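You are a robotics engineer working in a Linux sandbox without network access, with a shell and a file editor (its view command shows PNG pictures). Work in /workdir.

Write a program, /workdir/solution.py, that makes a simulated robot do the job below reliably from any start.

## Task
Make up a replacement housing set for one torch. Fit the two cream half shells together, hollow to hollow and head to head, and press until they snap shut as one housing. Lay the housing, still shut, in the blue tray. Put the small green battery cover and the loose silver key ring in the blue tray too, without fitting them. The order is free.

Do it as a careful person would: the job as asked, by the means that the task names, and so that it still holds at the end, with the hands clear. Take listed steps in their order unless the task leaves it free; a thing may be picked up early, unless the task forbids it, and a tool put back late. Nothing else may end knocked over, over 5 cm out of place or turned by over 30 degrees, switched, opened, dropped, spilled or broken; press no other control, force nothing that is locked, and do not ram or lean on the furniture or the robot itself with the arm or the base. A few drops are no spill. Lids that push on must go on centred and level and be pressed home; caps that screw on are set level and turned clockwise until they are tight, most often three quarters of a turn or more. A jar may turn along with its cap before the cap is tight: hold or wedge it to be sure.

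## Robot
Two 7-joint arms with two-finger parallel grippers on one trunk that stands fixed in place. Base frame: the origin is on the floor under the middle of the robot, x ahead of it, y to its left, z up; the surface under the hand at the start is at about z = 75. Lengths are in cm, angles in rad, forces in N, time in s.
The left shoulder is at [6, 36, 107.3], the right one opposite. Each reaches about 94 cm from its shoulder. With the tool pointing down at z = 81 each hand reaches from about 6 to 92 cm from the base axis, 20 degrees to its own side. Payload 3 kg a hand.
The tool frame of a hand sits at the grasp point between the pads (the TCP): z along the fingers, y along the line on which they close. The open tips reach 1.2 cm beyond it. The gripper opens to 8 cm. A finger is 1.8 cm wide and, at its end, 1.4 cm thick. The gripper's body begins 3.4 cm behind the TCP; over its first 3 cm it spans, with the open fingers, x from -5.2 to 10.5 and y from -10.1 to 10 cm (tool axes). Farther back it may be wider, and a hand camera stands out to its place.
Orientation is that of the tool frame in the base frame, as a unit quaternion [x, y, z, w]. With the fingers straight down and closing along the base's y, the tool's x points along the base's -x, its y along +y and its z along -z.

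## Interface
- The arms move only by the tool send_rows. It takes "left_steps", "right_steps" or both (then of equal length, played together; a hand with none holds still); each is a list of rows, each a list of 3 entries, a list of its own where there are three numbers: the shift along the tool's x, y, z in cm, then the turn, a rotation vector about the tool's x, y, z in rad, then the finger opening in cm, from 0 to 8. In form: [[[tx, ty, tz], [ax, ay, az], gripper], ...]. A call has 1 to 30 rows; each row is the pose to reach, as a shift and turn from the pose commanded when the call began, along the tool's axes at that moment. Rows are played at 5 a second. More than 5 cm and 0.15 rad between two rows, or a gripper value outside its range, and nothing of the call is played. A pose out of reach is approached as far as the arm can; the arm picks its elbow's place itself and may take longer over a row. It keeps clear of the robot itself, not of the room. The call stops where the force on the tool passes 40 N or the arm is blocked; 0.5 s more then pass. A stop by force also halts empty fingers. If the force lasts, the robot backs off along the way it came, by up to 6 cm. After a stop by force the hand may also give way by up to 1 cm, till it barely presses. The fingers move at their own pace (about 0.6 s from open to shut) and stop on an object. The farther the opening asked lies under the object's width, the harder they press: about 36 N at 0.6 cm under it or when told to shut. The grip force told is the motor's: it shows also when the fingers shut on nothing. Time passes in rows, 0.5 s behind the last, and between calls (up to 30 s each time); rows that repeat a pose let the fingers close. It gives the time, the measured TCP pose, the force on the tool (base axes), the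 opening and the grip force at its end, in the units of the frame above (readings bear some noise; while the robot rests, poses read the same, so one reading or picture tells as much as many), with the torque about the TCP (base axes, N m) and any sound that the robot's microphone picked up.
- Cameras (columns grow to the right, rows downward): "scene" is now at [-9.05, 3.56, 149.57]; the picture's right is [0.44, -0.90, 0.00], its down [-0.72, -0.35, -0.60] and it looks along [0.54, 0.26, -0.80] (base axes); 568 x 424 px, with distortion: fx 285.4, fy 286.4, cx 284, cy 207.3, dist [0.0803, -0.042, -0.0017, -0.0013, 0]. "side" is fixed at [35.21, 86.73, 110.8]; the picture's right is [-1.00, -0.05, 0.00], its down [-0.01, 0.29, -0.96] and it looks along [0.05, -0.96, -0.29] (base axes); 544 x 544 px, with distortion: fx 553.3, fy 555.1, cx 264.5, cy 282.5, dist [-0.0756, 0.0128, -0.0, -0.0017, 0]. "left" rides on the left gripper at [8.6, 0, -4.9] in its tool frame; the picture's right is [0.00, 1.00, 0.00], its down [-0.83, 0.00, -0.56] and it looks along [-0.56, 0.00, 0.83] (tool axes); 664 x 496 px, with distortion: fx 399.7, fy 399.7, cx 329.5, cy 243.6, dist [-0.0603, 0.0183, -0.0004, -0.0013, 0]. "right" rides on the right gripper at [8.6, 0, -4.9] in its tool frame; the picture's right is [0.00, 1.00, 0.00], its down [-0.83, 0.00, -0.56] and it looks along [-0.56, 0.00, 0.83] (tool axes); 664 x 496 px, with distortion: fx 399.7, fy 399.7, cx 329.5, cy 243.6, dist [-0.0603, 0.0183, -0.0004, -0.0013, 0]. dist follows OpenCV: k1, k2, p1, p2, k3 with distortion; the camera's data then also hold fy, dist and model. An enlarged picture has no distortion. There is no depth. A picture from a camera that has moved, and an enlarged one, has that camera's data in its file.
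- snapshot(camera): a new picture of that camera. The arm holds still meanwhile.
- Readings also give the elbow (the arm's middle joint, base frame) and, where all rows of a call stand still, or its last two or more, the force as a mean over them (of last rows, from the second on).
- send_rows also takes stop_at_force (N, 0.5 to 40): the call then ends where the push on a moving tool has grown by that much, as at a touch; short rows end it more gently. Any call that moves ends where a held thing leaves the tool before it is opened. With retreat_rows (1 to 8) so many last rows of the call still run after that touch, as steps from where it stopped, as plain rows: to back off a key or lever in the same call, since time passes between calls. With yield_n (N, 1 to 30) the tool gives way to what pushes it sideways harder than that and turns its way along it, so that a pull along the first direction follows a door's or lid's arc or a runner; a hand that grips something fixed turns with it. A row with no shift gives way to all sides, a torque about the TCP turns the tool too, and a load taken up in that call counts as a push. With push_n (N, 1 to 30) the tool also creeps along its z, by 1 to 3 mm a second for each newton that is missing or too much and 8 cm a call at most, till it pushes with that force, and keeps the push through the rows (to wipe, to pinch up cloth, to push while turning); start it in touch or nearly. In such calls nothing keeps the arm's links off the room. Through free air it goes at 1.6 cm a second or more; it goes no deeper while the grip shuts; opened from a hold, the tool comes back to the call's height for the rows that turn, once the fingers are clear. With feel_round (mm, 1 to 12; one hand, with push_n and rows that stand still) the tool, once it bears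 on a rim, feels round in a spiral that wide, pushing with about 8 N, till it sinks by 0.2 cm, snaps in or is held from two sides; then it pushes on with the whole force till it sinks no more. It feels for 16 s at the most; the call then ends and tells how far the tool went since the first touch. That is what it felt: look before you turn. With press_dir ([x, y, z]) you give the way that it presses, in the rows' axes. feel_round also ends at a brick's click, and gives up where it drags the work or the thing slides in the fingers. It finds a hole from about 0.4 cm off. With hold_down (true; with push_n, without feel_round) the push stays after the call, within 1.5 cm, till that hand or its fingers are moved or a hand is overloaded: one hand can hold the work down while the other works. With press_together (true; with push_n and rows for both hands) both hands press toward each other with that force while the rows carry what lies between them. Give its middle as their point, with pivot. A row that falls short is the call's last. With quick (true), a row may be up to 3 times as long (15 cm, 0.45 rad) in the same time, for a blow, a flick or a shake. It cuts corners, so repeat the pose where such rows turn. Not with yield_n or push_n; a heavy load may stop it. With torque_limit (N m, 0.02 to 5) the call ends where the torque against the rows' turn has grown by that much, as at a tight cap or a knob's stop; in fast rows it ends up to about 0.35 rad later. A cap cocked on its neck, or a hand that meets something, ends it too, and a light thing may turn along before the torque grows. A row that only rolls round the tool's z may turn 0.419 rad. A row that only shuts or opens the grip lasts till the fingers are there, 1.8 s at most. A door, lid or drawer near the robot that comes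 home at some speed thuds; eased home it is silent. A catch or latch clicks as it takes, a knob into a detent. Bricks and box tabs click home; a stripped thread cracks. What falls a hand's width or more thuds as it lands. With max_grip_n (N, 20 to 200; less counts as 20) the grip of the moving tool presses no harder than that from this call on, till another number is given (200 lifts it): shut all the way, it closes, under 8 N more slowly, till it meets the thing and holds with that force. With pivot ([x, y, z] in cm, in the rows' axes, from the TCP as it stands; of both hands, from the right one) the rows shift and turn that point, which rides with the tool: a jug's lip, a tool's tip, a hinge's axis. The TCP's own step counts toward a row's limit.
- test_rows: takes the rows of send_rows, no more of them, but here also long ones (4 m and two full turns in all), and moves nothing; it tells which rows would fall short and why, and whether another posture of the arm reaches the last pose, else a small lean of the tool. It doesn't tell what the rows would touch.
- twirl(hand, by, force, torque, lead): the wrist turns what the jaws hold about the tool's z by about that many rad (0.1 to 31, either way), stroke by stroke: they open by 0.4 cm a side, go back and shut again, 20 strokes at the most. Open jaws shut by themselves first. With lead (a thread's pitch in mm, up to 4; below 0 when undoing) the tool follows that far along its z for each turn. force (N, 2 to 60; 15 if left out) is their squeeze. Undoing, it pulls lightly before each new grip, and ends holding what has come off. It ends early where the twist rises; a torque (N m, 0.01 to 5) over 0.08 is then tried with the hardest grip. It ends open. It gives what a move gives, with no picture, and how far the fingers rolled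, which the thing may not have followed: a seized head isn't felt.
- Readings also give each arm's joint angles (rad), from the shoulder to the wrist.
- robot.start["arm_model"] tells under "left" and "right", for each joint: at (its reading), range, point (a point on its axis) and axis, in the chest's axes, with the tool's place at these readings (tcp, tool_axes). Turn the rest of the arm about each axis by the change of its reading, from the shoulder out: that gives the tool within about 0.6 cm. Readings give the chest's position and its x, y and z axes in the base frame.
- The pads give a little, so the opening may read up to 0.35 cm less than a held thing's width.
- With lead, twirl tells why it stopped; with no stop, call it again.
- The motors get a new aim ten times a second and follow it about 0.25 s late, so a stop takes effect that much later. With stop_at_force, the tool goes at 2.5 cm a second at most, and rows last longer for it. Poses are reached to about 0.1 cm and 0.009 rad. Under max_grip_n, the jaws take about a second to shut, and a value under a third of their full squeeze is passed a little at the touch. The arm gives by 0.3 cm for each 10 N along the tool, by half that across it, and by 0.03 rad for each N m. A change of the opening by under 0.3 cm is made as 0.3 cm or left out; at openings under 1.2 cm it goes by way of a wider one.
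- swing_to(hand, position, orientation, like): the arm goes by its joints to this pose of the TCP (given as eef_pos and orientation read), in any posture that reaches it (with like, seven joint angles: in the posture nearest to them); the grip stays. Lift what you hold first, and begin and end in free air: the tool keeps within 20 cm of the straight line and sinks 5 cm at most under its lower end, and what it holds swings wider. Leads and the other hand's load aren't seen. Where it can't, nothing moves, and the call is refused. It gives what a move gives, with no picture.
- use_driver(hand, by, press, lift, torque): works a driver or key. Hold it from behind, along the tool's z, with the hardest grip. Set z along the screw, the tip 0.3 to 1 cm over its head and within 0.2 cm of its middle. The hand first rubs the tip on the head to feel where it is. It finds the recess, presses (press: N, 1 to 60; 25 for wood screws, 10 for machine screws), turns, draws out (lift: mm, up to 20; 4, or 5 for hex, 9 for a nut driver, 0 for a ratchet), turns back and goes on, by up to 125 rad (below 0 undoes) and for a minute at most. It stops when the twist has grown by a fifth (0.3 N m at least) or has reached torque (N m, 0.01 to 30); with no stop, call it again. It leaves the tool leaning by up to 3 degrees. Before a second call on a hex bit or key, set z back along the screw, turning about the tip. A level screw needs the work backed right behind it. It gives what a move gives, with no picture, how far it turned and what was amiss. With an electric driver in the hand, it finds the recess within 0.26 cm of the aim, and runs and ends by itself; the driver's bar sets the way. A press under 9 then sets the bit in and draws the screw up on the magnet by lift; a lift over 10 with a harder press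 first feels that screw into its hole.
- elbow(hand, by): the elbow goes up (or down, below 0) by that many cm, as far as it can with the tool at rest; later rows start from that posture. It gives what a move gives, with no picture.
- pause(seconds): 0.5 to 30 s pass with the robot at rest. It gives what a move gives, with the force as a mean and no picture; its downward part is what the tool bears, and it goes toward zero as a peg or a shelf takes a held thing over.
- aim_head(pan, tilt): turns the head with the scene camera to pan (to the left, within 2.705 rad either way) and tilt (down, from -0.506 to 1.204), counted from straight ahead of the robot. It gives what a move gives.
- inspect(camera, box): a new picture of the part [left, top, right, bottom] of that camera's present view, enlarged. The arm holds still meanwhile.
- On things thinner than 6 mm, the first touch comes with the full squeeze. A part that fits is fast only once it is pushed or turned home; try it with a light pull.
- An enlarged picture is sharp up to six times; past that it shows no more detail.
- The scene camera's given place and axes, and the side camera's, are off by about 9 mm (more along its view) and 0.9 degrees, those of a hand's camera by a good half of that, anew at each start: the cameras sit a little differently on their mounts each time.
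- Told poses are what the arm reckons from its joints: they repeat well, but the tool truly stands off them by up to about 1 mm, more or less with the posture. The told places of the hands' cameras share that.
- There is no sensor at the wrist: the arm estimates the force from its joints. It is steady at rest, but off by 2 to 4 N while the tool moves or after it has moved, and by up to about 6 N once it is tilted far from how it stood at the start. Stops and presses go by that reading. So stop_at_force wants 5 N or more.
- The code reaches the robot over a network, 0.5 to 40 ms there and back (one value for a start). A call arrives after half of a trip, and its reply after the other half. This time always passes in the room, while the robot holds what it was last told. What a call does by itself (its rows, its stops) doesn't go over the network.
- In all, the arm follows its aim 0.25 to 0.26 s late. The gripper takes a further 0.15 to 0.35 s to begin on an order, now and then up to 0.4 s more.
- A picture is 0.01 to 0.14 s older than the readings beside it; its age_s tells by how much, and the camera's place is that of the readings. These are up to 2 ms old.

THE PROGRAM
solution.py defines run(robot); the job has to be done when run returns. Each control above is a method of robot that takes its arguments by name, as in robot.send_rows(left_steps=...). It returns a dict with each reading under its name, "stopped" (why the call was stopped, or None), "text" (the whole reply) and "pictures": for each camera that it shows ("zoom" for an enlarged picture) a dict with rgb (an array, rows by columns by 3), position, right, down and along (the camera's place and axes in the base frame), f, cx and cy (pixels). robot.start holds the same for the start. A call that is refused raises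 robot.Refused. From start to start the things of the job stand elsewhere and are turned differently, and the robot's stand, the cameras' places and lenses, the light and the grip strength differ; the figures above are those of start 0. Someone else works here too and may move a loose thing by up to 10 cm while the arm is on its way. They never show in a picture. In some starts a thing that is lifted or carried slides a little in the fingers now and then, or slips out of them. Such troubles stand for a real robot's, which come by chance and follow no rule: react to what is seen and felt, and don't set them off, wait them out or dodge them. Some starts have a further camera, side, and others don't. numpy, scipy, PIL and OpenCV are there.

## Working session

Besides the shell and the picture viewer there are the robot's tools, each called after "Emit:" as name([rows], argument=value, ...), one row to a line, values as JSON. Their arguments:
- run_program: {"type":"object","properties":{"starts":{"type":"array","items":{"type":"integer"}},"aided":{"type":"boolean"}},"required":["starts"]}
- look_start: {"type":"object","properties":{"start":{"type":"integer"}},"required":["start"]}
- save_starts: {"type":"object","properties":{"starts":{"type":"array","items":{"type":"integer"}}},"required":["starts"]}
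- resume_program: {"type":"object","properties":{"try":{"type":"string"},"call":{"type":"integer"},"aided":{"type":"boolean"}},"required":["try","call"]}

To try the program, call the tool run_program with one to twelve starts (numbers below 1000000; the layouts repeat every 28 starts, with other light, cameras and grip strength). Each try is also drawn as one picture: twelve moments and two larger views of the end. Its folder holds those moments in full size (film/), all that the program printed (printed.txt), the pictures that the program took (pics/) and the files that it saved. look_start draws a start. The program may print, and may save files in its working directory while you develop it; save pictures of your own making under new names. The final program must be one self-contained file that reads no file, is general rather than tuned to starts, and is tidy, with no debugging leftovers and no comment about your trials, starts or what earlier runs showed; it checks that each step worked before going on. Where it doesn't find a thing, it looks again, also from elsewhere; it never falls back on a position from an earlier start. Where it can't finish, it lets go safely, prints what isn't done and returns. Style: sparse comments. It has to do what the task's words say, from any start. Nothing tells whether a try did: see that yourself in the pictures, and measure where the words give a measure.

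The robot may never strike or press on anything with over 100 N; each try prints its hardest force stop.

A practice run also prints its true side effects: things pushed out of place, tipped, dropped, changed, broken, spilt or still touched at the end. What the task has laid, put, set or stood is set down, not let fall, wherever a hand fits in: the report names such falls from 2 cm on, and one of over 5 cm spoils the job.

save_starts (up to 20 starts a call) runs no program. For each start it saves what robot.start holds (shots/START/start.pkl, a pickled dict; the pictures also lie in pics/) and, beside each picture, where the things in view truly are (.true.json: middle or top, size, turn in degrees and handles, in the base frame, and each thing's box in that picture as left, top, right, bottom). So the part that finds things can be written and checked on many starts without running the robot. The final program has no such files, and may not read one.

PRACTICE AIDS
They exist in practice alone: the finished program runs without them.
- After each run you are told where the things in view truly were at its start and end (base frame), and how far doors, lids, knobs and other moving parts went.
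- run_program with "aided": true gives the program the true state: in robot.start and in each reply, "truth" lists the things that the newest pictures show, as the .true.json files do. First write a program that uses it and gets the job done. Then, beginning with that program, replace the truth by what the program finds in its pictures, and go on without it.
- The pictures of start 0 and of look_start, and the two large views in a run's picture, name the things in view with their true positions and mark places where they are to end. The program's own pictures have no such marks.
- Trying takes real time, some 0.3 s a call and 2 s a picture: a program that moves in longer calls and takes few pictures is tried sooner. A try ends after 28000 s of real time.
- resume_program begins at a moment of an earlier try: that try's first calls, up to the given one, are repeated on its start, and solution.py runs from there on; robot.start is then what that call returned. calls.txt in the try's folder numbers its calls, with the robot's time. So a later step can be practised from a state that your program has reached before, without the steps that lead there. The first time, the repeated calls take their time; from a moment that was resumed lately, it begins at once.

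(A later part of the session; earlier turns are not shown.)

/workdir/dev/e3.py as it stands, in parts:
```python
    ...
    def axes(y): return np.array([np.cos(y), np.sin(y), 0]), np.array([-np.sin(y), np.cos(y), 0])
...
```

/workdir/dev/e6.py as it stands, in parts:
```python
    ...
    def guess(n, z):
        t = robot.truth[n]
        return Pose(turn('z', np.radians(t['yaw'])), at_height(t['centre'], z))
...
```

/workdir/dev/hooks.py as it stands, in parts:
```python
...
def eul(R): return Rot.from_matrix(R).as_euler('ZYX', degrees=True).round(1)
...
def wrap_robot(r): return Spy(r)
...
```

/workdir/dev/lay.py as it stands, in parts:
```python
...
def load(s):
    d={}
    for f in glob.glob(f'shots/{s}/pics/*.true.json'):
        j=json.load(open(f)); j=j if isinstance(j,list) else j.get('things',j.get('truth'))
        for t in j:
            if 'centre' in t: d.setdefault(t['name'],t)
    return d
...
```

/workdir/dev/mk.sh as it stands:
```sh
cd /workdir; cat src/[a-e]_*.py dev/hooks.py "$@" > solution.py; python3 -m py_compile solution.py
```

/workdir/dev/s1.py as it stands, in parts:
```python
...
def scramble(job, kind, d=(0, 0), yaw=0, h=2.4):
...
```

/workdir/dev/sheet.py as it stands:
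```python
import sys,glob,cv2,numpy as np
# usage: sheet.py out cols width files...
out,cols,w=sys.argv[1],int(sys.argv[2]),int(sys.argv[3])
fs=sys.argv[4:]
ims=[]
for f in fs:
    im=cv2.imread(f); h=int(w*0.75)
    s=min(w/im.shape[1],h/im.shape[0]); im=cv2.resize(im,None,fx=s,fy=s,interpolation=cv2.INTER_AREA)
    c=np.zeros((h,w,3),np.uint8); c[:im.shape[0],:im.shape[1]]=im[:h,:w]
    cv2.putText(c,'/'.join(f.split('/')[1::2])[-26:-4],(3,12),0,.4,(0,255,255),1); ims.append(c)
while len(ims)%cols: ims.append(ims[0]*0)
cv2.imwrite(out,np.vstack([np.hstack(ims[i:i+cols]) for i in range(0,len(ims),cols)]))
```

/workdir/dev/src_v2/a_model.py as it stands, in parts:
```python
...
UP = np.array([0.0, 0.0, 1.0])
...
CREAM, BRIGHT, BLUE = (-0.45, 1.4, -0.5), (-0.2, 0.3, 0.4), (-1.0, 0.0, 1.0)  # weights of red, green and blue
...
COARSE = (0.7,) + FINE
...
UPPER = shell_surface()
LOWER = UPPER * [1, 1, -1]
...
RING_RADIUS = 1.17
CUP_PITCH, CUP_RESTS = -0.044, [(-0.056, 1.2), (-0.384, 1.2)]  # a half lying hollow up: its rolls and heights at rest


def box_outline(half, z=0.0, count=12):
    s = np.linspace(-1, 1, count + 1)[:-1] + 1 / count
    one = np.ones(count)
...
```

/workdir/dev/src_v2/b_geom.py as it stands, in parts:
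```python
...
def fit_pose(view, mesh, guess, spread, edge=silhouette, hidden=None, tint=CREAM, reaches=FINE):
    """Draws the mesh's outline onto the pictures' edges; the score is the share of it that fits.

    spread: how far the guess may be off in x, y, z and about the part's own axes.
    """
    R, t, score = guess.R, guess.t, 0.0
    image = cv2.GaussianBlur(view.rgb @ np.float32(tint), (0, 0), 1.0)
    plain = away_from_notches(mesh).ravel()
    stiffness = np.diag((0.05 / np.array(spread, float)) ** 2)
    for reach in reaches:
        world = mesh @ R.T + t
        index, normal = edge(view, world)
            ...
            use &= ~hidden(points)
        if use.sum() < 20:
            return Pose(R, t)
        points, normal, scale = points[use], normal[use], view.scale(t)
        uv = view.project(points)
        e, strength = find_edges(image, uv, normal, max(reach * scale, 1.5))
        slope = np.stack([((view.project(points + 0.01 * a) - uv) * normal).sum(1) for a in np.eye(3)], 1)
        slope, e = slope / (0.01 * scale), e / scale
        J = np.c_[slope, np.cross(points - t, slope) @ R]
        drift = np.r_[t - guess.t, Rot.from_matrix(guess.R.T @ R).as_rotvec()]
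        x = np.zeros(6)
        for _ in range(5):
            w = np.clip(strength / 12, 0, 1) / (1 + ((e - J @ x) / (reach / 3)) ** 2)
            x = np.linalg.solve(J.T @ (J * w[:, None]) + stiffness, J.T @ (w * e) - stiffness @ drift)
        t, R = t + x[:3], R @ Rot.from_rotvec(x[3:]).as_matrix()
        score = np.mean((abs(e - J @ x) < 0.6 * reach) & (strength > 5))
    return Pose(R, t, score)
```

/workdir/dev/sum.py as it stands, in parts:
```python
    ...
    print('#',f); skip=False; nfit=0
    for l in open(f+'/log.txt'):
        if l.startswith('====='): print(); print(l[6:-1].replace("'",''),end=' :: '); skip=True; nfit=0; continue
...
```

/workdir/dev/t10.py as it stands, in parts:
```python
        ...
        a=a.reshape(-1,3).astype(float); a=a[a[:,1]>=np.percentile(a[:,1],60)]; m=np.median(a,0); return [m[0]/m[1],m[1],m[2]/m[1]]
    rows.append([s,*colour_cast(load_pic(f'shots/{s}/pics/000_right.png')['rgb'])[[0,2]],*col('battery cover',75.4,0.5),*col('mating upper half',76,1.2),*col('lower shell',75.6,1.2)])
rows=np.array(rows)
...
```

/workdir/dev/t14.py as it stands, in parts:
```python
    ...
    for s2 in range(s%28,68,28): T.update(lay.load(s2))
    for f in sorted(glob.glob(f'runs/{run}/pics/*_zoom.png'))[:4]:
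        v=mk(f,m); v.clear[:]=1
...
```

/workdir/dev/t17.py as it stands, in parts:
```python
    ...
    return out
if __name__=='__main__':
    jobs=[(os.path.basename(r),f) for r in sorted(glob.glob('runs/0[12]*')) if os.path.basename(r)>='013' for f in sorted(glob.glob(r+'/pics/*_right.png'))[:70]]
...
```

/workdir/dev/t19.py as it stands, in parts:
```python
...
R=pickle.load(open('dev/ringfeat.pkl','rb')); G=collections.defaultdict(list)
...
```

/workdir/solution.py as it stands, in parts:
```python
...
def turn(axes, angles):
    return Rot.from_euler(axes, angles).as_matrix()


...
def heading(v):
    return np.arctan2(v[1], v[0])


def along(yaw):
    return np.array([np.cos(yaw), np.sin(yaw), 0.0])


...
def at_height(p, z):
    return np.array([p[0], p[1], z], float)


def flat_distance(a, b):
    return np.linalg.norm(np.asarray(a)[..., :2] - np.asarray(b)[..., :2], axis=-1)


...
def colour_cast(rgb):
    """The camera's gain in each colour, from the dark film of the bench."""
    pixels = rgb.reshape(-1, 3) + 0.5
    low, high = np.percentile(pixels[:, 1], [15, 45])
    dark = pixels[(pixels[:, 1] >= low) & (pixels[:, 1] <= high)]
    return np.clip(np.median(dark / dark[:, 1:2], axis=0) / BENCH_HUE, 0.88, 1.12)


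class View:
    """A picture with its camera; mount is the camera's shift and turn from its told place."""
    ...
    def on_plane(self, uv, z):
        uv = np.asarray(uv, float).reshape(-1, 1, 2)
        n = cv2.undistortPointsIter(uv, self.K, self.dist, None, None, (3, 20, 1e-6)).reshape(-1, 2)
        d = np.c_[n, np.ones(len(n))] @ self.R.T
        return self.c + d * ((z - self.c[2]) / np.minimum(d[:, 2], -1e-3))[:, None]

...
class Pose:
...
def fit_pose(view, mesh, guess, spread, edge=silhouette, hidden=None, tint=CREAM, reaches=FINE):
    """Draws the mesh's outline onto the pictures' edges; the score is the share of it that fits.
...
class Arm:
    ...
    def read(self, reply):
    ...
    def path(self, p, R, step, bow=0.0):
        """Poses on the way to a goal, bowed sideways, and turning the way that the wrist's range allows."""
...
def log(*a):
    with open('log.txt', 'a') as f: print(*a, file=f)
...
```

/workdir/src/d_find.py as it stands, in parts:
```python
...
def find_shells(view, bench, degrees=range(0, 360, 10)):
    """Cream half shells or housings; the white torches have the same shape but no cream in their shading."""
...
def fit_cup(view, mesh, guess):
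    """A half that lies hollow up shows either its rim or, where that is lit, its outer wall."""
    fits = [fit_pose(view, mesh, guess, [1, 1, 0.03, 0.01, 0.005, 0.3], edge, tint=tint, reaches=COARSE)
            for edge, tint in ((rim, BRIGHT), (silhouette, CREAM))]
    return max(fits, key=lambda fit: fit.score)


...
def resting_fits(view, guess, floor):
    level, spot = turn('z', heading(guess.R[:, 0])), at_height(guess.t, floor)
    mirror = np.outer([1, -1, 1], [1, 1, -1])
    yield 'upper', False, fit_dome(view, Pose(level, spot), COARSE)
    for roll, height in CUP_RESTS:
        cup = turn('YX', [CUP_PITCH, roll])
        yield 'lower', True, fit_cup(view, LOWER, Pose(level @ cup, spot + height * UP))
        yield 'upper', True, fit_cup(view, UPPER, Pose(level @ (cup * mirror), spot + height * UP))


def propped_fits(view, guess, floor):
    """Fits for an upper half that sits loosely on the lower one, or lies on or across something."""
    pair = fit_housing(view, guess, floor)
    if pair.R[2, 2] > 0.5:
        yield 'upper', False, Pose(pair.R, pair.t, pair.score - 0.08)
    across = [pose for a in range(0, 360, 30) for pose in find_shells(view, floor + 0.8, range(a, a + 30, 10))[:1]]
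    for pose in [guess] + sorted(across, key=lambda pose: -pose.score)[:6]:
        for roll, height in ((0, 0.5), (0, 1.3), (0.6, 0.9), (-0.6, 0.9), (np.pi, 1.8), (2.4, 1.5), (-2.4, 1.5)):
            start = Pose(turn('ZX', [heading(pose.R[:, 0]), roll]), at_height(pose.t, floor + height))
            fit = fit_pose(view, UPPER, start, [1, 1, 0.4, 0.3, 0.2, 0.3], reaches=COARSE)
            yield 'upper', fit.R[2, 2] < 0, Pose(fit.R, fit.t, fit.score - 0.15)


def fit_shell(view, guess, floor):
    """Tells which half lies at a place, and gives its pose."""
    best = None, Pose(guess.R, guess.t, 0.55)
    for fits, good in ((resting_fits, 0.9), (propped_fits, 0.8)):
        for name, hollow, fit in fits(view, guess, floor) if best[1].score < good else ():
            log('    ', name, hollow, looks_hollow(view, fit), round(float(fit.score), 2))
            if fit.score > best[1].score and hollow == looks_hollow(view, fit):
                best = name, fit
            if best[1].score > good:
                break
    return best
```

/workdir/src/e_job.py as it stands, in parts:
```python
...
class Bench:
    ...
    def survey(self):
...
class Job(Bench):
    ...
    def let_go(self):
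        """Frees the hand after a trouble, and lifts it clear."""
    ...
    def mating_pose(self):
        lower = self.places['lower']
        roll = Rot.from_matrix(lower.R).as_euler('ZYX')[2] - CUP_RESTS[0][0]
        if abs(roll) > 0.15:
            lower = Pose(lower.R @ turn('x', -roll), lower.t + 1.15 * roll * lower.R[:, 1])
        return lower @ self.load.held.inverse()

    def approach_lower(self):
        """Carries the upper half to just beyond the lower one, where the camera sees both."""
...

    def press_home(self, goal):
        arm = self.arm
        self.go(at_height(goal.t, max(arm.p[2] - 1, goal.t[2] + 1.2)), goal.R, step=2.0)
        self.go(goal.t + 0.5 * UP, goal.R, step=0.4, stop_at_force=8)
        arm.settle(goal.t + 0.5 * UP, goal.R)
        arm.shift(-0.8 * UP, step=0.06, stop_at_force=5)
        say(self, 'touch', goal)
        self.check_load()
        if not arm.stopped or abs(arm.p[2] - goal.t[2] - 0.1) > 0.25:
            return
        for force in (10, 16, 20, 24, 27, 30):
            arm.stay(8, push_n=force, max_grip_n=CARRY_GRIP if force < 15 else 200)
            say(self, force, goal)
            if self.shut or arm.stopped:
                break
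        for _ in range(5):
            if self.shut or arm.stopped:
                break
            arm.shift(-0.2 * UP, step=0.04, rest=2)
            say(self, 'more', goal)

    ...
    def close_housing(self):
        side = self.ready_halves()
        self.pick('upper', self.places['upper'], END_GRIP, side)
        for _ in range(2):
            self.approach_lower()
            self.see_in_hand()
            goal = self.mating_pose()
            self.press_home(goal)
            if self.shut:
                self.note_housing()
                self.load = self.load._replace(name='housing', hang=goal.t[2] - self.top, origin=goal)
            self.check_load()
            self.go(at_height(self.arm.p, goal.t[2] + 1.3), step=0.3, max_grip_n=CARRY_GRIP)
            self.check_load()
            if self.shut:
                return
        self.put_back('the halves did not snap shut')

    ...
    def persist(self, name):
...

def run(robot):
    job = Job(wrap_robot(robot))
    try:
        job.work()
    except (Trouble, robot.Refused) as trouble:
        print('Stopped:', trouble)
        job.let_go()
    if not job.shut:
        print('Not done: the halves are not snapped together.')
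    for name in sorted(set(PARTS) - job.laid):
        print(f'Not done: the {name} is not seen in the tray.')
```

View /workdir/dev/m.png

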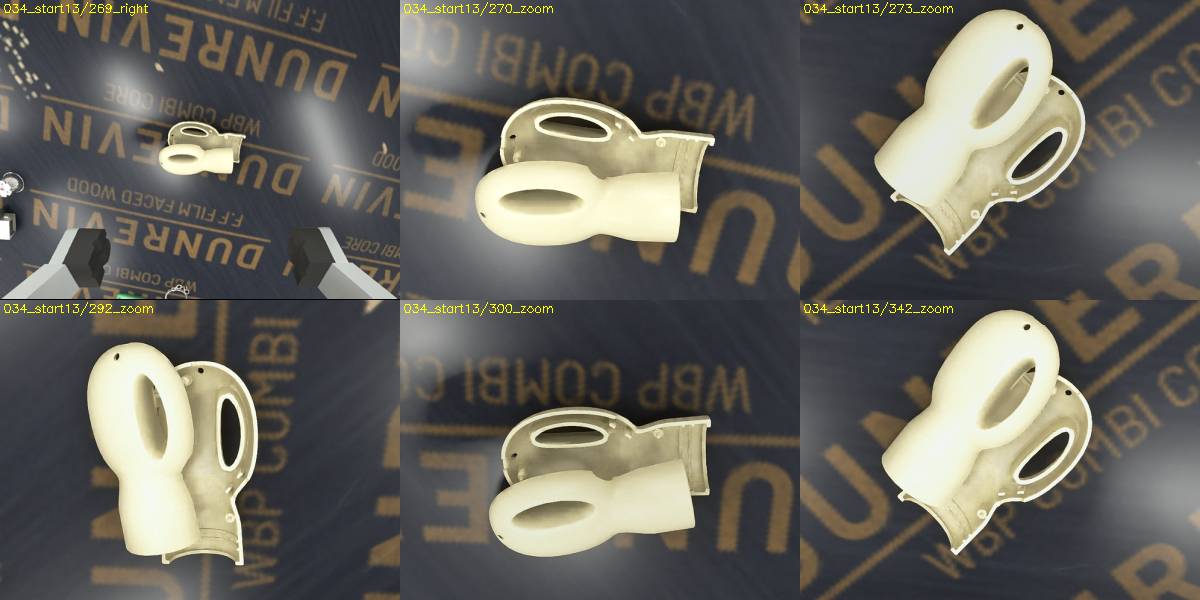

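```bash
cd /workdir; cat > dev/t24.py <<'E'
import numpy as np, sys, json, glob, cv2, time
sys.path.insert(0,'.')
import solution as S
from solution import *
from multiprocessing import Pool
S.log=lambda *a: None
def pic(f):
    d=json.load(open(f[:-4]+'.json')); d['rgb']=cv2.imread(f)[...,::-1]; return d
def one(a):
    r,f,z=a
    l=open(r+'/log.txt').readline()
    mount=np.array(l[l.index('[')+1:l.index(']')].split(),float); top=float(l[l.index(']')+1:].split()[0])
    cast=colour_cast(pic(r+'/pics/000_right.png')['rgb'])
    v,zv=View(pic(f),mount,cast),View(pic(z),mount,cast)
    c=zv.on_plane([zv.rgb.shape[1]/2,zv.rgb.shape[0]/2],top+0.7)[0]
    g=sorted(find_shells(v,top),key=lambda p: flat_distance(p.t,c))
    if not g: return z,'nocand',0,0
    t=time.time(); n,p=fit_shell(zv,g[0],top)
    return z,n,round(float(p.score),2),round(time.time()-t,1)
if __name__=='__main__':
    jobs=[]
    for r in sorted(glob.glob('runs/03[234]_start*')):
        for z in sorted(glob.glob(r+'/pics/*_zoom.png')):
            k=int(z[-12:-9]); f=f'{r}/pics/{k-1:03d}_right.png'
            if glob.glob(f): jobs.append((r,f,z))
    import pickle,os
    if os.path.exists('dev/heaps.pkl'): jobs=pickle.load(open('dev/heaps.pkl','rb'))
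    res=Pool(os.cpu_count()).map(one,jobs)
    hard=[(j,x) for j,x in zip(jobs,res) if x[2]<0.93]
    if not os.path.exists('dev/heaps.pkl'): pickle.dump([j for j,x in hard],open('dev/heaps.pkl','wb'))
    print(len(jobs),len(hard),'upper>.7',sum(x[1]=='upper' and x[2]>0.7 for j,x in hard),'time',np.mean([x[3] for j,x in hard]),max(x[3] for j,x in hard))
    print([(x[0][5:].replace('_start','s').replace('/pics','')[:-9],x[1],x[2]) for j,x in hard if not (x[1]=='upper' and x[2]>0.7)])
E
nproc; export OMP_NUM_THREADS=1; python3 dev/t24.py
python3 - <<'E'
p='src/d_find.py'; s=open(p).read()
a=s.index("    across = ["); b=s.index("def fit_shell(")
s=s[:a]+'''    across = [pose for a in range(0, 360, 30) for pose in find_shells(view, floor + 0.8, range(a, a + 30, 10))[:1]]
    for pose in [guess] + sorted(across, key=lambda pose: -pose.score)[:6]:
        yaw = heading(pose.R[:, 0])
        for aside, roll, height in PROPS:
            start = Pose(turn('ZX', [yaw, roll]), at_height(pose.t + aside * along(yaw + np.pi / 2), floor + height))
            fit = fit_pose(view, UPPER, start, [1, 1, 0.4, 0.3, 0.2, 0.3], reaches=COARSE)
            yield 'upper', fit.R[2, 2] < 0, Pose(fit.R, fit.t, fit.score - 0.15)


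'''+s[b:]
open(p,'w').write(s)
p='src/a_model.py'; s=open(p).read()
s=s.replace('''its rolls and heights at rest
''','''its rolls and heights at rest
# How an upper half may rest on the lower one: shift to the side, roll, height.
PROPS = [(0, 0, 0.5), (0, 0, 1.3), (0, 0.6, 0.9), (0, -0.6, 0.9), (1.6, -0.3, 0.5), (-1.8, 0.35, 0.6),
         (0, np.pi, 1.8), (0, 2.4, 1.5), (0, -2.4, 1.5)]
''')
open(p,'w').write(s)
E
sh dev/mk.sh; python3 dev/t24.py
```

```text
2
336 123 upper>.7 72 time 3.244715447154472 5.0
[('032s13/190', 'upper', 0.68), ('032s13/363', 'lower', 0.56), ('032s5/223', 'lower', 0.67), ('032s7/196', None, 0.55), ('032s7/208', 'lower', 0.6), ('032s7/211', 'lower', 0.58), ('032s7/229', None, 0.55), ('032s7/233', None, 0.55), ('032s7/258', None, 0.55), ('032s7/262', None, 0.55), ('032s7/280', None, 0.55), ('032s7/283', None, 0.55), ('032s7/287', None, 0.55), ('032s7/301', None, 0.55), ('032s7/304', None, 0.55), ('032s7/322', None, 0.55), ('032s7/325', None, 0.55), ('032s7/346', 'upper', 0.7), ('033s5/419', 'lower', 0.7), ('033s5/423', 'lower', 0.6), ('033s5/439', None, 0.55), ('033s7/179', 'lower', 0.79), ('033s7/186', 'lower', 0.78), ('033s7/232', 'lower', 0.76), ('033s7/251', 'upper', 0.7), ('033s7/274', 'lower', 0.76), ('033s7/281', 'lower', 0.78), ('033s7/370', 'lower', 0.82), ('033s7/376', 'lower', 0.8), ('034s13/270', 'lower', 0.57), ('034s13/273', None, 0.55), ('034s13/292', 'lower', 0.57), ('034s13/295', None, 0.55), ('034s13/300', 'lower', 0.58), ('034s13/303', None, 0.55), ('034s13/322', 'lower', 0.55), ('034s13/326', 'lower', 0.59), ('034s13/329', 'lower', 0.58), ('034s13/332', None, 0.55), ('034s13/339', 'lower', 0.57), ('034s13/342', None, 0.55), ('034s13/462', 'upper', 0.69), ('034s5/229', 'upper', 0.56), ('034s5/352', 'upper', 0.68), ('034s5/416',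 None, 0.55), ('034s5/483', 'lower', 0.65), ('034s7/107', None, 0.55), ('034s7/111', None, 0.55), ('034s7/178', 'lower', 0.59), ('034s7/181', None, 0.55), ('034s7/421', None, 0.55)]
123 123 upper>.7 108 time 3.3691056910569106 5.5
[('032s13/190', 'upper', 0.68), ('032s7/208', 'upper', 0.7), ('032s7/280', 'upper', 0.58), ('032s7/287', None, 0.55), ('033s7/179', 'lower', 0.79), ('033s7/186', 'lower', 0.78), ('033s7/232', 'lower', 0.76), ('033s7/251', 'upper', 0.7), ('033s7/274', 'lower', 0.76), ('033s7/281', 'lower', 0.78), ('033s7/370', 'lower', 0.82), ('033s7/376', 'lower', 0.8), ('034s13/462', 'upper', 0.69), ('034s5/229', 'upper', 0.56), ('034s5/352', 'upper', 0.68)]
```

```bash
cd /workdir; grep "fit lower" runs/033_start7/log.txt | cut -c1-100 | awk '$0 ~ /\] 0\.[0-8]/' | head -4; d=runs/033_start7/pics; python3 dev/sheet.py dev/m.png 3 400 $d/179_zoom.png $d/232_zoom.png $d/370_zoom.png; cat runs/03[0-4]*/log.txt | grep '^lower' | awk '{for(i=1;i<=NF;i++) if ($i ~ /^\(\[/) {print $(i-1); break}}' | sort -n | head -8 | tr '\n' ' '
```

```text
fit lower [ 46.958 -10.574  76.232] [  9.4   1.1 -22.3] 0.79 ([46.9, -10.8, 75.7], 9.0, 22)
fit lower [ 46.959 -10.552  76.232] [  9.3   1.1 -22.3] 0.81 ([46.9, -10.8, 75.7], 9.0, 22)
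fit lower [ 46.854 -10.46   76.23 ] [ 10.2   1.4 -22.3] 0.77 ([46.8, -10.7, 75.7], 9.0, 22)
fit lower [ 46.856 -10.44   76.232] [  9.9   1.3 -22.3] 0.79 ([46.8, -10.7, 75.7], 9.0, 22)
0.96 0.96 0.97 0.97 0.97 0.98 0.99 0.99 
```

View /workdir/dev/m.png

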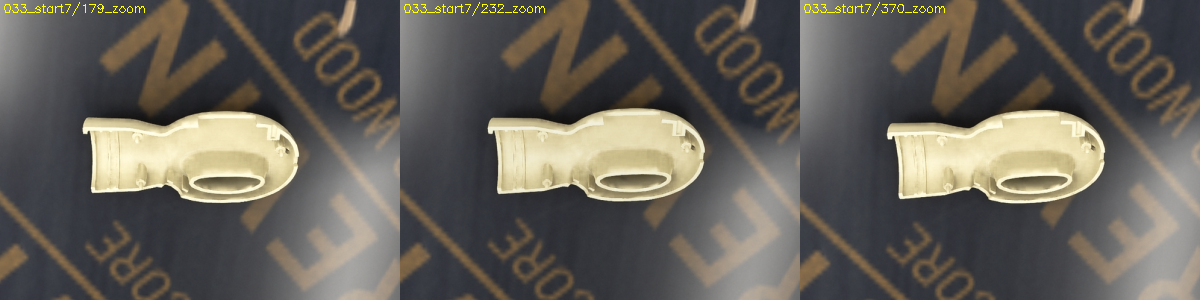

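```bash
cd /workdir; cat > dev/t25.py <<'E'
exec(open('dev/t24.py').read().split('def one')[0])
r='runs/033_start7'
l=open(r+'/log.txt').readline()
mount=np.array(l[l.index('[')+1:l.index(']')].split(),float); top=float(l[l.index(']')+1:].split()[0])
cast=colour_cast(pic(r+'/pics/000_right.png')['rgb'])
for k in (179,232,370):
    zv=View(pic(f'{r}/pics/{k}_zoom.png'),mount,cast)
    g=max(find_shells(zv,top),key=lambda p:p.score)
    n,p=fit_shell(zv,g,top)
    for e,t in ((rim,BRIGHT),(silhouette,CREAM)):
        f=fit_pose(zv,LOWER,p,[1,1,0.1,0.05,0.1,0.3],e,tint=t,reaches=COARSE); print(k,eul(f.R),f.t[2]-top,f.score)
E
python3 dev/t25.py; cat runs/03*/log.txt | grep '^lower\|fit lower' | grep ', 22)' | cut -c1-100 | awk '{print $(NF-7),$(NF-6),$(NF-5)}' | sort | uniq -c | sort -k1,1nr | head
```

```text
179 [  6.6  -2.7 -17. ] 1.2147684097393068 0.6170212765957447
179 [  8.4  -1.6 -22.6] 1.2201483700049494 0.9830508474576272
232 [  7.6  -2.7 -17. ] 1.2067873133851919 0.6312056737588653
232 [  9.2  -1.6 -22.6] 1.2146405606147823 0.9774011299435028
370 [  6.7  -2.4 -17.2] 1.2113620651476538 0.624113475177305
370 [  8.3  -1.6 -22.6] 1.2394768583719724 0.9831460674157303
      6 -22. ] 1.0
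      3 -1.6 -22.3] 0.99
      3 -3.7 -21.9] 1.0
      2 -0.5 -22.4] 0.99
      1 -0.1 -22.1] 1.0
      1 -0.1 -22.2] 1.0
      1 -0.3 -22.1] 1.0
      1 -0.3 -22.3] 0.97
      1 -0.5 -22.3] 0.91
      1 -0.5 -22.3] 0.98
```

```bash
cd /workdir; python3 - <<'E'
def edit(p,pairs):
    s=open(p).read()
    for a,b in pairs:
        assert s.count(a)==1,(a,s.count(a)); s=s.replace(a,b)
    open(p,'w').write(s)
edit('src/b_geom.py',[
("spread: how far the guess may be off in x, y, z and about the part's own axes.","spread: how far the guess may be off in x, y, z, roll, pitch and yaw."),
("        J = np.c_[slope, np.cross(points - t, slope) @ R]\n        drift = np.r_[t - guess.t, Rot.from_matrix(guess.R.T @ R).as_rotvec()]\n",
 "        level = turn('z', heading(R[:, 0]))\n        J = np.c_[slope, np.cross(points - t, slope) @ level]\n        drift = np.r_[t - guess.t, Rot.from_matrix(R @ guess.R.T).as_rotvec() @ level]\n"),
("R @ Rot.from_rotvec(x[3:]).as_matrix()","Rot.from_rotvec(level @ x[3:]).as_matrix() @ R")])
edit('src/a_model.py',[("CUP_PITCH, CUP_RESTS = -0.044, [(-0.056, 1.2), (-0.384, 1.2)]  # a half lying hollow up: its rolls and heights at rest",
 "CUP_HEIGHT, CUP_RESTS = 1.2, [(-0.044, -0.056), (-0.028, -0.39)]  # pitch and roll of a half that lies hollow up")])
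edit('src/d_find.py',[('''    for roll, height in CUP_RESTS:
        cup = turn('YX', [CUP_PITCH, roll])
        yield 'lower', True, fit_cup(view, LOWER, Pose(level @ cup, spot + height * UP))
        yield 'upper', True, fit_cup(view, UPPER, Pose(level @ (cup * mirror), spot + height * UP))
''','''    for cup in turn('YX', CUP_RESTS):
        yield 'lower', True, fit_cup(view, LOWER, Pose(level @ cup, spot + CUP_HEIGHT * UP))
        yield 'upper', True, fit_cup(view, UPPER, Pose(level @ (cup * mirror), spot + CUP_HEIGHT * UP))
''')])
edit('src/e_job.py',[("CUP_RESTS[0][0]","CUP_RESTS[0][1]")])
s=open('dev/s1.py').read()
s=s[:s.index('def run(robot)')]+'''def run(robot):
    job = Job(wrap_robot(robot)); job.survey()
    rng = np.random.default_rng(int(robot.start['right_eef_pos'][0] * 100))
    log('=====', 0)
    try: scramble(job, 'lower', (0.1, round(rng.uniform(0, 0.4), 1)), h=2.0)
    except Trouble: job.let_go()
    job.persist('housing'); print(job.laid)
'''
open('dev/s6.py','w').write(s)
E
sh dev/mk.sh dev/s6.py; OMP_NUM_THREADS=1 python3 dev/t24.py
```

```text
123 116 upper>.7 107 time 3.39051724137931 6.0
[('032s13/190', 'upper', 0.68), ('032s7/208', 'upper', 0.69), ('032s7/258', 'upper', 0.61), ('032s7/280', None, 0.55), ('032s7/287', None, 0.55), ('033s7/251', 'upper', 0.7), ('034s13/462', 'upper', 0.69), ('034s5/229', None, 0.55), ('034s5/352', 'upper', 0.68)]
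```

Emit:
run_program(starts=[7,16,17,18], aided=true)

```text
start 7: the program ran to its end; ended at 158 s after 90 calls; force stops 0; side effects: none; picture: runs/035_start7/film.png
truly, at the start (base frame, cm): lower shell middle [47.9, -11.0, 75.7], turned 13.0 degrees; blue parts tray top [47.0, 16.1, 75.3], turned 135.0 degrees; battery cover middle [69.2, -9.3, 75.2], turned -138.0 degrees; blue parts tray middle [47.0, 16.1, 77.0], turned 135.0 degrees; key ring middle [68.1, -22.5, 75.1], turned -165.0 degrees; press lever middle [73.9, 21.2, 100.2], turned to -0.0 degrees (shut 0.0, open 100.0); press ram middle [79.0, 17.0, 91.0], slid to -0.0 (shut 0.0, open 5.2); screw jar middle [66.0, 36.0, 78.0], turned 90.0 degrees; mating upper half middle [57.8, -8.0, 75.7], turned 90.0 degrees; torch button middle [73.0, 31.2, 76.4], slid to -0.0 (shut 0.0, open 0.1); steel parts dish middle [50.0, 42.0, 76.7], turned 90.0 degrees; torch middle [74.0, 32.0, 76.2], turned 159.0 degrees; light module middle [78.4, -26.1, 75.7], turned -131.0 degrees; light module middle [78.1, -32.0, 75.5], turned -96.0 degrees; light module middle [81.6, -27.7, 75.7], turned -106.0 degrees; light module middle [82.3, -30.5, 75.7], turned 59.0 degrees
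truly, at the end (base frame, cm): lower shell middle [44.1, 18.0, 76.1], turned 45.0 degrees; blue parts tray top [47.0, 16.1, 75.3], turned 135.0 degrees; battery cover middle [69.2, -9.3, 75.2], turned -138.0 degrees; blue parts tray middle [47.0, 16.1, 77.0], turned 135.0 degrees; key ring middle [68.1, -22.5, 75.1], turned -165.0 degrees; mating upper half middle [43.8, 18.3, 77.2], turned 45.0 degrees; steel parts dish middle [50.0, 42.0, 76.7], turned 90.0 degrees; screw jar middle [66.0, 36.0, 78.0], turned 90.0 degrees; torch button middle [73.0, 31.2, 76.4], slid to -0.0 (shut 0.0, open 0.1); torch middle [74.0, 32.0, 76.2], turned 159.0 degrees; press lever middle [73.9, 21.2, 100.2], turned to -0.0 degrees (shut 0.0, open 100.0); press ram middle [79.0, 17.0, 91.0], slid to -0.0 (shut 0.0, open 5.2); pliers middle [49.9, 53.8, 75.8], turned 180.0 degrees
truly, parts that move: press lever turns from 0 (shut) to 100 (open) degrees: -0 at the start, -0 to -0 on the way, -0 at the end; press ram slides from 0 (shut) to 52 (open) mm: -0 at the start, -0 to -0 on the way, -0 at the end; torch button slides from 0 (shut) to 1 (open) mm: -0 at the start, -0 to -0 on the way, -0 at the end
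{'housing'}

start 16: the program ran to its end; ended at 197 s after 115 calls; force stops 1, the hardest at 42 N; side effects: none; picture: runs/035_start16/film.png
truly, at the start (base frame, cm): lower shell middle [36.0, -7.9, 75.7], turned 86.0 degrees; blue parts tray top [49.8, 13.6, 75.3], turned 179.0 degrees; battery cover middle [59.2, -6.3, 75.2], turned -76.0 degrees; blue parts tray middle [49.8, 13.6, 77.0], turned 179.0 degrees; key ring middle [67.2, -17.3, 75.1], turned 137.0 degrees; press lever middle [68.9, 21.2, 100.2], turned to -0.0 degrees (shut 0.0, open 100.0); press ram middle [74.0, 17.0, 91.0], slid to -0.0 (shut 0.0, open 5.2); screw jar middle [61.0, 36.0, 78.0], turned 90.0 degrees; light module middle [73.4, -26.1, 75.7], turned -131.0 degrees; mating upper half middle [52.8, -8.0, 75.7], turned 90.0 degrees; light module middle [73.1, -31.9, 75.5], turned -96.0 degrees; torch button middle [68.0, 31.3, 76.4], slid to -0.0 (shut 0.0, open 0.1); light module middle [76.6, -27.7, 75.7], turned -106.0 degrees; torch middle [69.0, 32.0, 76.2], turned 159.0 degrees; light module middle [77.3, -30.5, 75.7], turned 59.0 degrees; light module middle [77.0, -35.9, 75.5], turned -80.0 degrees
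truly, at the end (base frame, cm): lower shell middle [46.6, 11.6, 76.1], turned 90.0 degrees; blue parts tray top [49.8, 13.6, 75.3], turned 179.0 degrees; battery cover middle [59.2, -6.3, 75.2], turned -76.0 degrees; blue parts tray middle [49.8, 13.6, 77.0], turned 179.0 degrees; key ring middle [67.2, -17.3, 75.1], turned 137.0 degrees; mating upper half middle [46.1, 11.6, 77.2], turned 90.0 degrees; press ram middle [74.0, 17.0, 91.0], slid to -0.0 (shut 0.0, open 5.2); screw jar middle [61.0, 36.0, 78.0], turned 90.0 degrees; torch button middle [68.0, 31.3, 76.4], slid to -0.0 (shut 0.0, open 0.1); press lever middle [68.9, 21.2, 100.2], turned to -0.0 degrees (shut 0.0, open 100.0); torch middle [69.0, 32.0, 76.2], turned 159.0 degrees; steel parts dish middle [45.0, 42.0, 76.7], turned 90.0 degrees; pliers middle [44.9, 53.8, 75.8], turned -180.0 degrees; light tester middle [91.0, 32.0, 78.1], turned 90.0 degrees; tester power slider middle [85.3, 34.9, 81.7], slid to 0.0 (shut 0.0, open 1.0); kitchen scale middle [71.0, 49.0, 75.9], turned 90.0 degrees
truly, parts that move: press lever turns from 0 (shut) to 100 (open) degrees: -0 at the start, -0 to -0 on the way, -0 at the end; press ram slides from 0 (shut) to 52 (open) mm: -0 at the start, -0 to -0 on the way, -0 at the end; torch button slides from 0 (shut) to 1 (open) mm: -0 at the start, -0 to -0 on the way, -0 at the end; tester power slider slides from 0 (shut) to 10 (open) mm: 0 at the start, 0 to 0 on the way, 0 at the end
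{'housing'}

start 17: the program ran to its end; ended at 159 s after 93 calls; force stops 0; side effects: none; picture: runs/035_start17/film.png
truly, at the start (base frame, cm): lower shell middle [45.6, -12.7, 75.7], turned 49.0 degrees; blue parts tray top [43.4, 17.0, 75.3], turned 110.0 degrees; battery cover middle [59.1, -22.9, 75.2], turned -94.0 degrees; blue parts tray middle [43.4, 17.0, 77.0], turned 110.0 degrees; key ring middle [60.1, -10.1, 75.1], turned -113.0 degrees; press lever middle [63.9, 26.2, 100.2], turned to -0.0 degrees (shut 0.0, open 100.0); press ram middle [69.0, 22.0, 91.0], slid to -0.0 (shut 0.0, open 5.2); mating upper half middle [47.8, -3.0, 75.7], turned 90.0 degrees; light module middle [68.4, -21.1, 75.7], turned -131.0 degrees; light module middle [68.1, -27.0, 75.5], turned -96.0 degrees; light module middle [71.6, -22.7, 75.7], turned -106.0 degrees; light module middle [72.3, -25.5, 75.7], turned 59.0 degrees; light module middle [72.0, -30.9, 75.5], turned -80.0 degrees; torch button middle [63.0, 36.2, 76.4], slid to -0.0 (shut 0.0, open 0.1); screw jar middle [56.0, 41.0, 78.0], turned 90.0 degrees; torch middle [64.0, 37.0, 76.2], turned 159.0 degrees
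truly, at the end (base frame, cm): lower shell middle [44.3, 14.8, 76.1], turned 20.0 degrees; blue parts tray top [43.4, 17.0, 75.3], turned 110.0 degrees; battery cover middle [59.1, -22.9, 75.2], turned -94.0 degrees; blue parts tray middle [43.4, 17.0, 77.0], turned 110.0 degrees; key ring middle [60.1, -10.1, 75.1], turned -113.0 degrees; mating upper half middle [44.1, 15.2, 77.2], turned 20.0 degrees; press ram middle [69.0, 22.0, 91.0], slid to -0.0 (shut 0.0, open 5.2); press lever middle [63.9, 26.2, 100.2], turned to -0.0 degrees (shut 0.0, open 100.0); torch button middle [63.0, 36.2, 76.4], slid to -0.0 (shut 0.0, open 0.1); screw jar middle [56.0, 41.0, 78.0], turned 90.0 degrees; torch middle [64.0, 37.0, 76.2], turned 159.0 degrees; steel parts dish middle [40.0, 47.0, 76.7], turned 90.0 degrees; pliers middle [39.9, 58.8, 75.8], turned 180.0 degrees; light module middle [68.4, -21.1, 75.7], turned -131.0 degrees; light tester middle [86.0, 37.0, 78.1], turned 90.0 degrees
truly, parts that move: press lever turns from 0 (shut) to 100 (open) degrees: -0 at the start, -0 to -0 on the way, -0 at the end; press ram slides from 0 (shut) to 52 (open) mm: -0 at the start, -0 to -0 on the way, -0 at the end; torch button slides from 0 (shut) to 1 (open) mm: -0 at the start, -0 to -0 on the way, -0 at the end
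{'housing'}

start 18: the program ran to its end; ended at 233 s after 138 calls; force stops 0; side effects: none; picture: runs/035_start18/film.png
truly, at the start (base frame, cm): lower shell middle [45.4, 1.8, 75.7], turned 71.0 degrees; blue parts tray top [39.3, 24.8, 75.3], turned 109.0 degrees; battery cover middle [60.2, -14.1, 75.2], turned 172.0 degrees; blue parts tray middle [39.3, 24.8, 77.0], turned 109.0 degrees; key ring middle [65.2, -27.0, 75.1], turned 121.0 degrees; press lever middle [68.9, 26.2, 100.2], turned to -0.0 degrees (shut 0.0, open 100.0); press ram middle [74.0, 22.0, 91.0], slid to -0.0 (shut 0.0, open 5.2); light module middle [73.1, -26.9, 75.5], turned -96.0 degrees; screw jar middle [61.0, 41.0, 78.0], turned 90.0 degrees; light module middle [73.4, -21.1, 75.7], turned -131.0 degrees; torch button middle [68.0, 36.3, 76.4], slid to -0.0 (shut 0.0, open 0.1); light module middle [77.0, -30.9, 75.5], turned -80.0 degrees; light module middle [77.3, -25.5, 75.7], turned 59.0 degrees; mating upper half middle [52.8, -3.0, 75.7], turned 90.0 degrees; light module middle [76.6, -22.7, 75.7], turned -106.0 degrees; torch middle [69.0, 37.0, 76.2], turned 159.0 degrees
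truly, at the end (base frame, cm): lower shell middle [42.2, 23.1, 76.1], turned 20.0 degrees; blue parts tray top [39.3, 24.8, 75.3], turned 109.0 degrees; battery cover middle [60.2, -14.1, 75.2], turned 172.0 degrees; blue parts tray middle [39.3, 24.8, 77.0], turned 109.0 degrees; key ring middle [65.2, -27.0, 75.1], turned 121.0 degrees; mating upper half middle [42.0, 23.5, 77.2], turned 19.0 degrees; steel parts dish middle [45.0, 47.0, 76.7], turned 90.0 degrees; screw jar middle [61.0, 41.0, 78.0], turned 90.0 degrees; torch button middle [68.0, 36.3, 76.4], slid to -0.0 (shut 0.0, open 0.1); torch middle [69.0, 37.0, 76.2], turned 159.0 degrees; press lever middle [68.9, 26.2, 100.2], turned to -0.0 degrees (shut 0.0, open 100.0); press ram middle [74.0, 22.0, 91.0], slid to -0.0 (shut 0.0, open 5.2); pliers middle [44.9, 58.8, 75.8], turned -180.0 degrees; kitchen scale middle [71.0, 54.0, 75.9], turned 90.0 degrees
truly, parts that move: press lever turns from 0 (shut) to 100 (open) degrees: -0 at the start, -0 to -0 on the way, -0 at the end; press ram slides from 0 (shut) to 52 (open) mm: -0 at the start, -0 to -0 on the way, -0 at the end; torch button slides from 0 (shut) to 1 (open) mm: -0 at the start, -0 to -0 on the way, -0 at the end
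Trying again: the lower half has moved
{'housing'}
```

```bash
cd /workdir; for k in 7 16 17 18; do echo "# $k"; grep  '^lower\|^   touch\|snap\|TROUBLE\|drag\|^ down\|^pick' runs/035_start$k/log.txt | cut -c1-120; done
```

```text
# 7
pick upper [57.911 -7.9   74.99 ] [90.1  0.  -0. ] 0 0 ([57.8, -8.0, 75.7], 90.0, 0)
pick upper [47.667 -9.663 75.766] [ 28.8   8.4 -17.6] 0 0 ([47.5, -9.5, 76.4], 29.0, 19)
 down -0.24 [0.9 0.3 4.1] 6.33
pick upper [ 46.247 -29.656  75.001] [-65.8   0.   -0. ] 0 0 ([46.3, -29.7, 75.7], -66.0, 0)
lower lower [ 48.441 -10.64   76.218] [14.7 -2.5 -3.4] 0.96 ([48.4, -10.7, 75.7], 15.0, 4)
   touch [ 0.04 -0.02  0.14] [0.7 0.3 1.1] 6.25   the force on the tool changed by as muc
   24 [ 0.24  0.09 -0.01] [-1.5 -0.7 23.6] 6.21 heard: snap 
 down 0.18 [ 0.4 -0.3  1.9] 6.25
# 16
pick upper [53.008 -7.932 75.027] [90.1  0.  -0. ] 0 1 ([52.8, -8.0, 75.7], 90.0, 0)
pick upper [34.548 -7.328 75.557] [ 87.6   3.6 -18.7] 0 1 ([34.1, -7.4, 76.1], 88.0, 20)
 down -0.61 [ 0.2 -0.2  0.1] 6.26
pick upper [ 52.233 -20.814  75.022] [-53.   0.  -0.] 0 1 ([52.2, -20.7, 75.7], -53.0, 0)
lower lower [35.782 -7.576 76.241] [ 93.1  -1.6 -22.4] 1.0 ([35.8, -7.6, 75.7], 93.0, 22)
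   touch [ 0.01  0.05 -0.08] [ 0.1  0.6 -0.6] 6.26  : the force on the tool changed by as mu
lower lower [35.967 -7.23  76.237] [93.6 -2.5 -3.4] 1.0 ([35.8, -7.2, 75.7], 93.0, 4)
   touch [ 0.03 -0.02  0.18] [-0.1 -0.4  1.1] 6.26   the force on the tool changed by as muc
   20 [0.16 0.1  0.03] [-1.8 -1.5 17.7] 6.23 heard: snap 
 down 0.22 [-0.1  0.3  0.6] 6.26
# 17
pick upper [47.774 -2.986 75.02 ] [90.2  0.  -0. ] 0 0 ([47.8, -3.0, 75.7], 90.0, 0)
pick upper [ 44.134 -11.404  75.522] [ 47.4   3.  -18.9] 0 0 ([44.0, -11.2, 76.1], 47.0, 18)
 down 0.0 [ 0.4 -0.9 -1.4] 6.28
pick upper [ 40.177 -20.76   75.044] [-50.1   0.    0. ] 0 0 ([40.3, -20.7, 75.7], -50.0, 0)
lower lower [ 45.538 -12.686  76.255] [52.3 -2.5 -3.3] 0.98 ([45.6, -12.7, 75.7], 52.0, 4)
   touch [ 0.02 -0.02  0.18] [-0.6  1.1 -1.3] 6.25   the force on the tool changed by as muc
   20 [0.16 0.1  0.04] [-1.  -2.9 19.1] 6.22 heard: snap 
 down 0.23 [ 0.4 -2.  -1.7] 6.25
# 18
pick upper [52.989 -2.934 74.98 ] [90.2 -0.   0. ] 0 1 ([52.8, -3.0, 75.7], 90.0, 0)
pick upper [43.844  2.498 75.394] [ 52.5   1.9 -12.7] 0 1 ([43.5, 2.6, 76.0], 52.0, 14)
 down 0.01 [-1.   0.   5.3] 6.28
pick upper [ 43.558 -11.591  75.008] [-39.6   0.    0. ] 0 0 ([43.5, -11.6, 75.7], -40.0, 0)
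lower lower [45.276  1.963 76.22 ] [ 73.   -1.6 -22.3] 0.96 ([45.3, 1.9, 75.7], 73.0, 22)
   touch [-0.1   0.03 -0.29] [-0.3 -0.3  0.6] 6.25  
lower None [45.276  1.963 76.22 ] [ 73.   -1.6 -22.3] 0.55 ([53.1, 0.5, 75.7], 78.0, 4)
 down 0.0 [0.4 0.4 1.8] 6.25
TROUBLE the lower half has moved 93 [ 43.45 -11.71  81.3 ]
pick upper [ 43.53  -11.649  74.995] [-39.7   0.    0. ] 0 0 ([43.5, -11.6, 75.7], -40.0, 0)
lower lower [53.278  0.513 76.216] [77.4 -2.5 -3.3] 0.95 ([53.1, 0.5, 75.7], 78.0, 4)
   touch [-0.07 -0.01  0.09] [-1.   0.7  1.8] 6.25  : the force on the tool changed by as mu
   20 [ 0.14  0.16 -0.07] [-1.9 -0.1 20.2] 6.22 heard: snap 
 down 0.13 [0.2 0.6 1.9] 6.25
```

```bash
cd /workdir; grep -A14 '^lower lower \[35.782' runs/035_start16/log.txt | grep -v '^     '| cut -c1-130; grep -n "passed its limit" runs/035_start16/trace.txt | cut -c1-110; grep -B1 -A12 '^lower lower.* -2[12]\.' runs/0[12]*/log.txt | grep 'touch\|snap\|^--' | cut -c1-110 | head -20
```

```text
lower lower [35.782 -7.576 76.241] [ 93.1  -1.6 -22.4] 1.0 ([35.8, -7.6, 75.7], 93.0, 22)
  in hand 6.26 [ 0.035 -0.115  0.054] [-0.3  0.3  1. ] 1.0
   touch [ 0.01  0.05 -0.08] [ 0.1  0.6 -0.6] 6.26  : the force on the tool changed by as mu
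   10 [ 0.06  0.09 -0.09] [-1.  -0.6  9.9] 6.26  
   16 [ 0.12  0.11 -0.11] [-2.6 -0.3 16.8] 6.19  
   20 [ 0.15  0.15 -0.11] [-0.7 -1.  18.1] 6.19  
   24 [ 0.2   0.19 -0.1 ] [-1.3  0.2 22.9] 6.19  
   27 [ 0.24  0.22 -0.1 ] [-2.  -0.7 28.8] 6.19  
   30 [ 0.3   0.24 -0.11] [ 0.3 -1.5 28.1] 6.19  
   more [ 0.3   0.27 -0.11] [-0.3 -0.2 33. ] 6.19  
   more [ 0.36  0.3  -0.15] [ 0.6 -0.7 36.6] 6.23  
   more [ 0.42  0.3  -0.22] [0.1 0.3 0.2] 6.23   the force on the tool passed its limit 
lower lower [35.967 -7.23  76.237] [93.6 -2.5 -3.4] 1.0 ([35.8, -7.2, 75.7], 93.0, 4)
71:92 165.3 [36.4 -7.3 77.4] [ 0.96  0.35 -0.14  2.67  0.22  0.05  0.55] 6.23 [0.1 0.3 0.2] stops so far: 1, t
runs/017_start1/log.txt-   touch [-0.06  0.02  0.14] [ 0.7 -0.3  0.7] 6.24  : the force on the tool changed by
runs/017_start1/log.txt-   20 [ 0.22  0.07 -0.03] [-1.7 -0.4 19.2] 6.22 heard: snap 
runs/017_start1/log.txt- touch [ 0.013 -0.045 -0.039] [-0.7 -0.5  0.2]
```

```bash
cd /workdir; python3 - <<'E'
import glob,re
out=[]
for f in sorted(glob.glob('runs/0[123]*/log.txt')):
    z=None
    for l in open(f):
        m=re.match(r'   (touch|\d+|more) \[\s*(\S+)\s+(\S+)\s+(\S+?)\s*\]',l)
        if not m: continue
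        if m[1]=='touch':
            if z is not None: out.append((z,'FAIL',n))
            z=float(m[4]); n='t'
        else:
            n=m[1]
            if 'snap' in l and z is not None: out.append((z,n,float(m[4]))); z=None
    if z is not None: out.append((z,'FAIL',n))
print(sorted(out,key=lambda o:o[0]))
E
```

```text
[(-0.29, 'FAIL', 't'), (-0.08, 'FAIL', 'more'), (0.05, '20', -0.07), (0.05, '24', -0.08), (0.09, '20', -0.07), (0.12, '16', -0.05), (0.12, '20', 0.01), (0.13, '16', -0.01), (0.13, '20', -0.04), (0.13, '16', 0.0), (0.13, '24', 0.0), (0.14, '20', -0.03), (0.14, '16', -0.02), (0.14, '20', -0.03), (0.14, '20', -0.01), (0.14, '16', -0.07), (0.14, '24', -0.01), (0.15, '20', -0.06), (0.15, '24', -0.0), (0.15, '24', 0.01), (0.15, '24', 0.02), (0.16, '24', 0.02), (0.18, '30', -0.11), (0.18, '20', 0.02), (0.18, '16', 0.02), (0.18, '20', 0.03), (0.18, '20', 0.04), (0.22, '24', -0.01), (1.71, 'FAIL', 't')]
```

```bash
cd /workdir; cat > dev/ed.py <<'E'
def edit(p,pairs):
    s=open(p).read()
    for a,b in pairs:
        assert s.count(a)==1,(a,s.count(a)); s=s.replace(a,b)
    open(p,'w').write(s)
E
python3 - <<'E'
from dev.ed import edit
edit('src/e_job.py',[
("    def press_home(self, goal):\n","    def press_home(self, goal, slack):\n        \"\"\"Presses, ever harder, if the halves meet at the height at which their pins should.\"\"\"\n"),
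("abs(arm.p[2] - goal.t[2] - 0.1) > 0.25:","not -slack < arm.p[2] - goal.t[2] < 0.35:"),
("        for _ in range(2):\n            self.approach_lower()","        for slack in (0, 0.05, 0.15):\n            self.approach_lower()"),
("self.press_home(goal)","self.press_home(goal, slack)")])
E
sh dev/mk.sh
```

```text
(no output)
```

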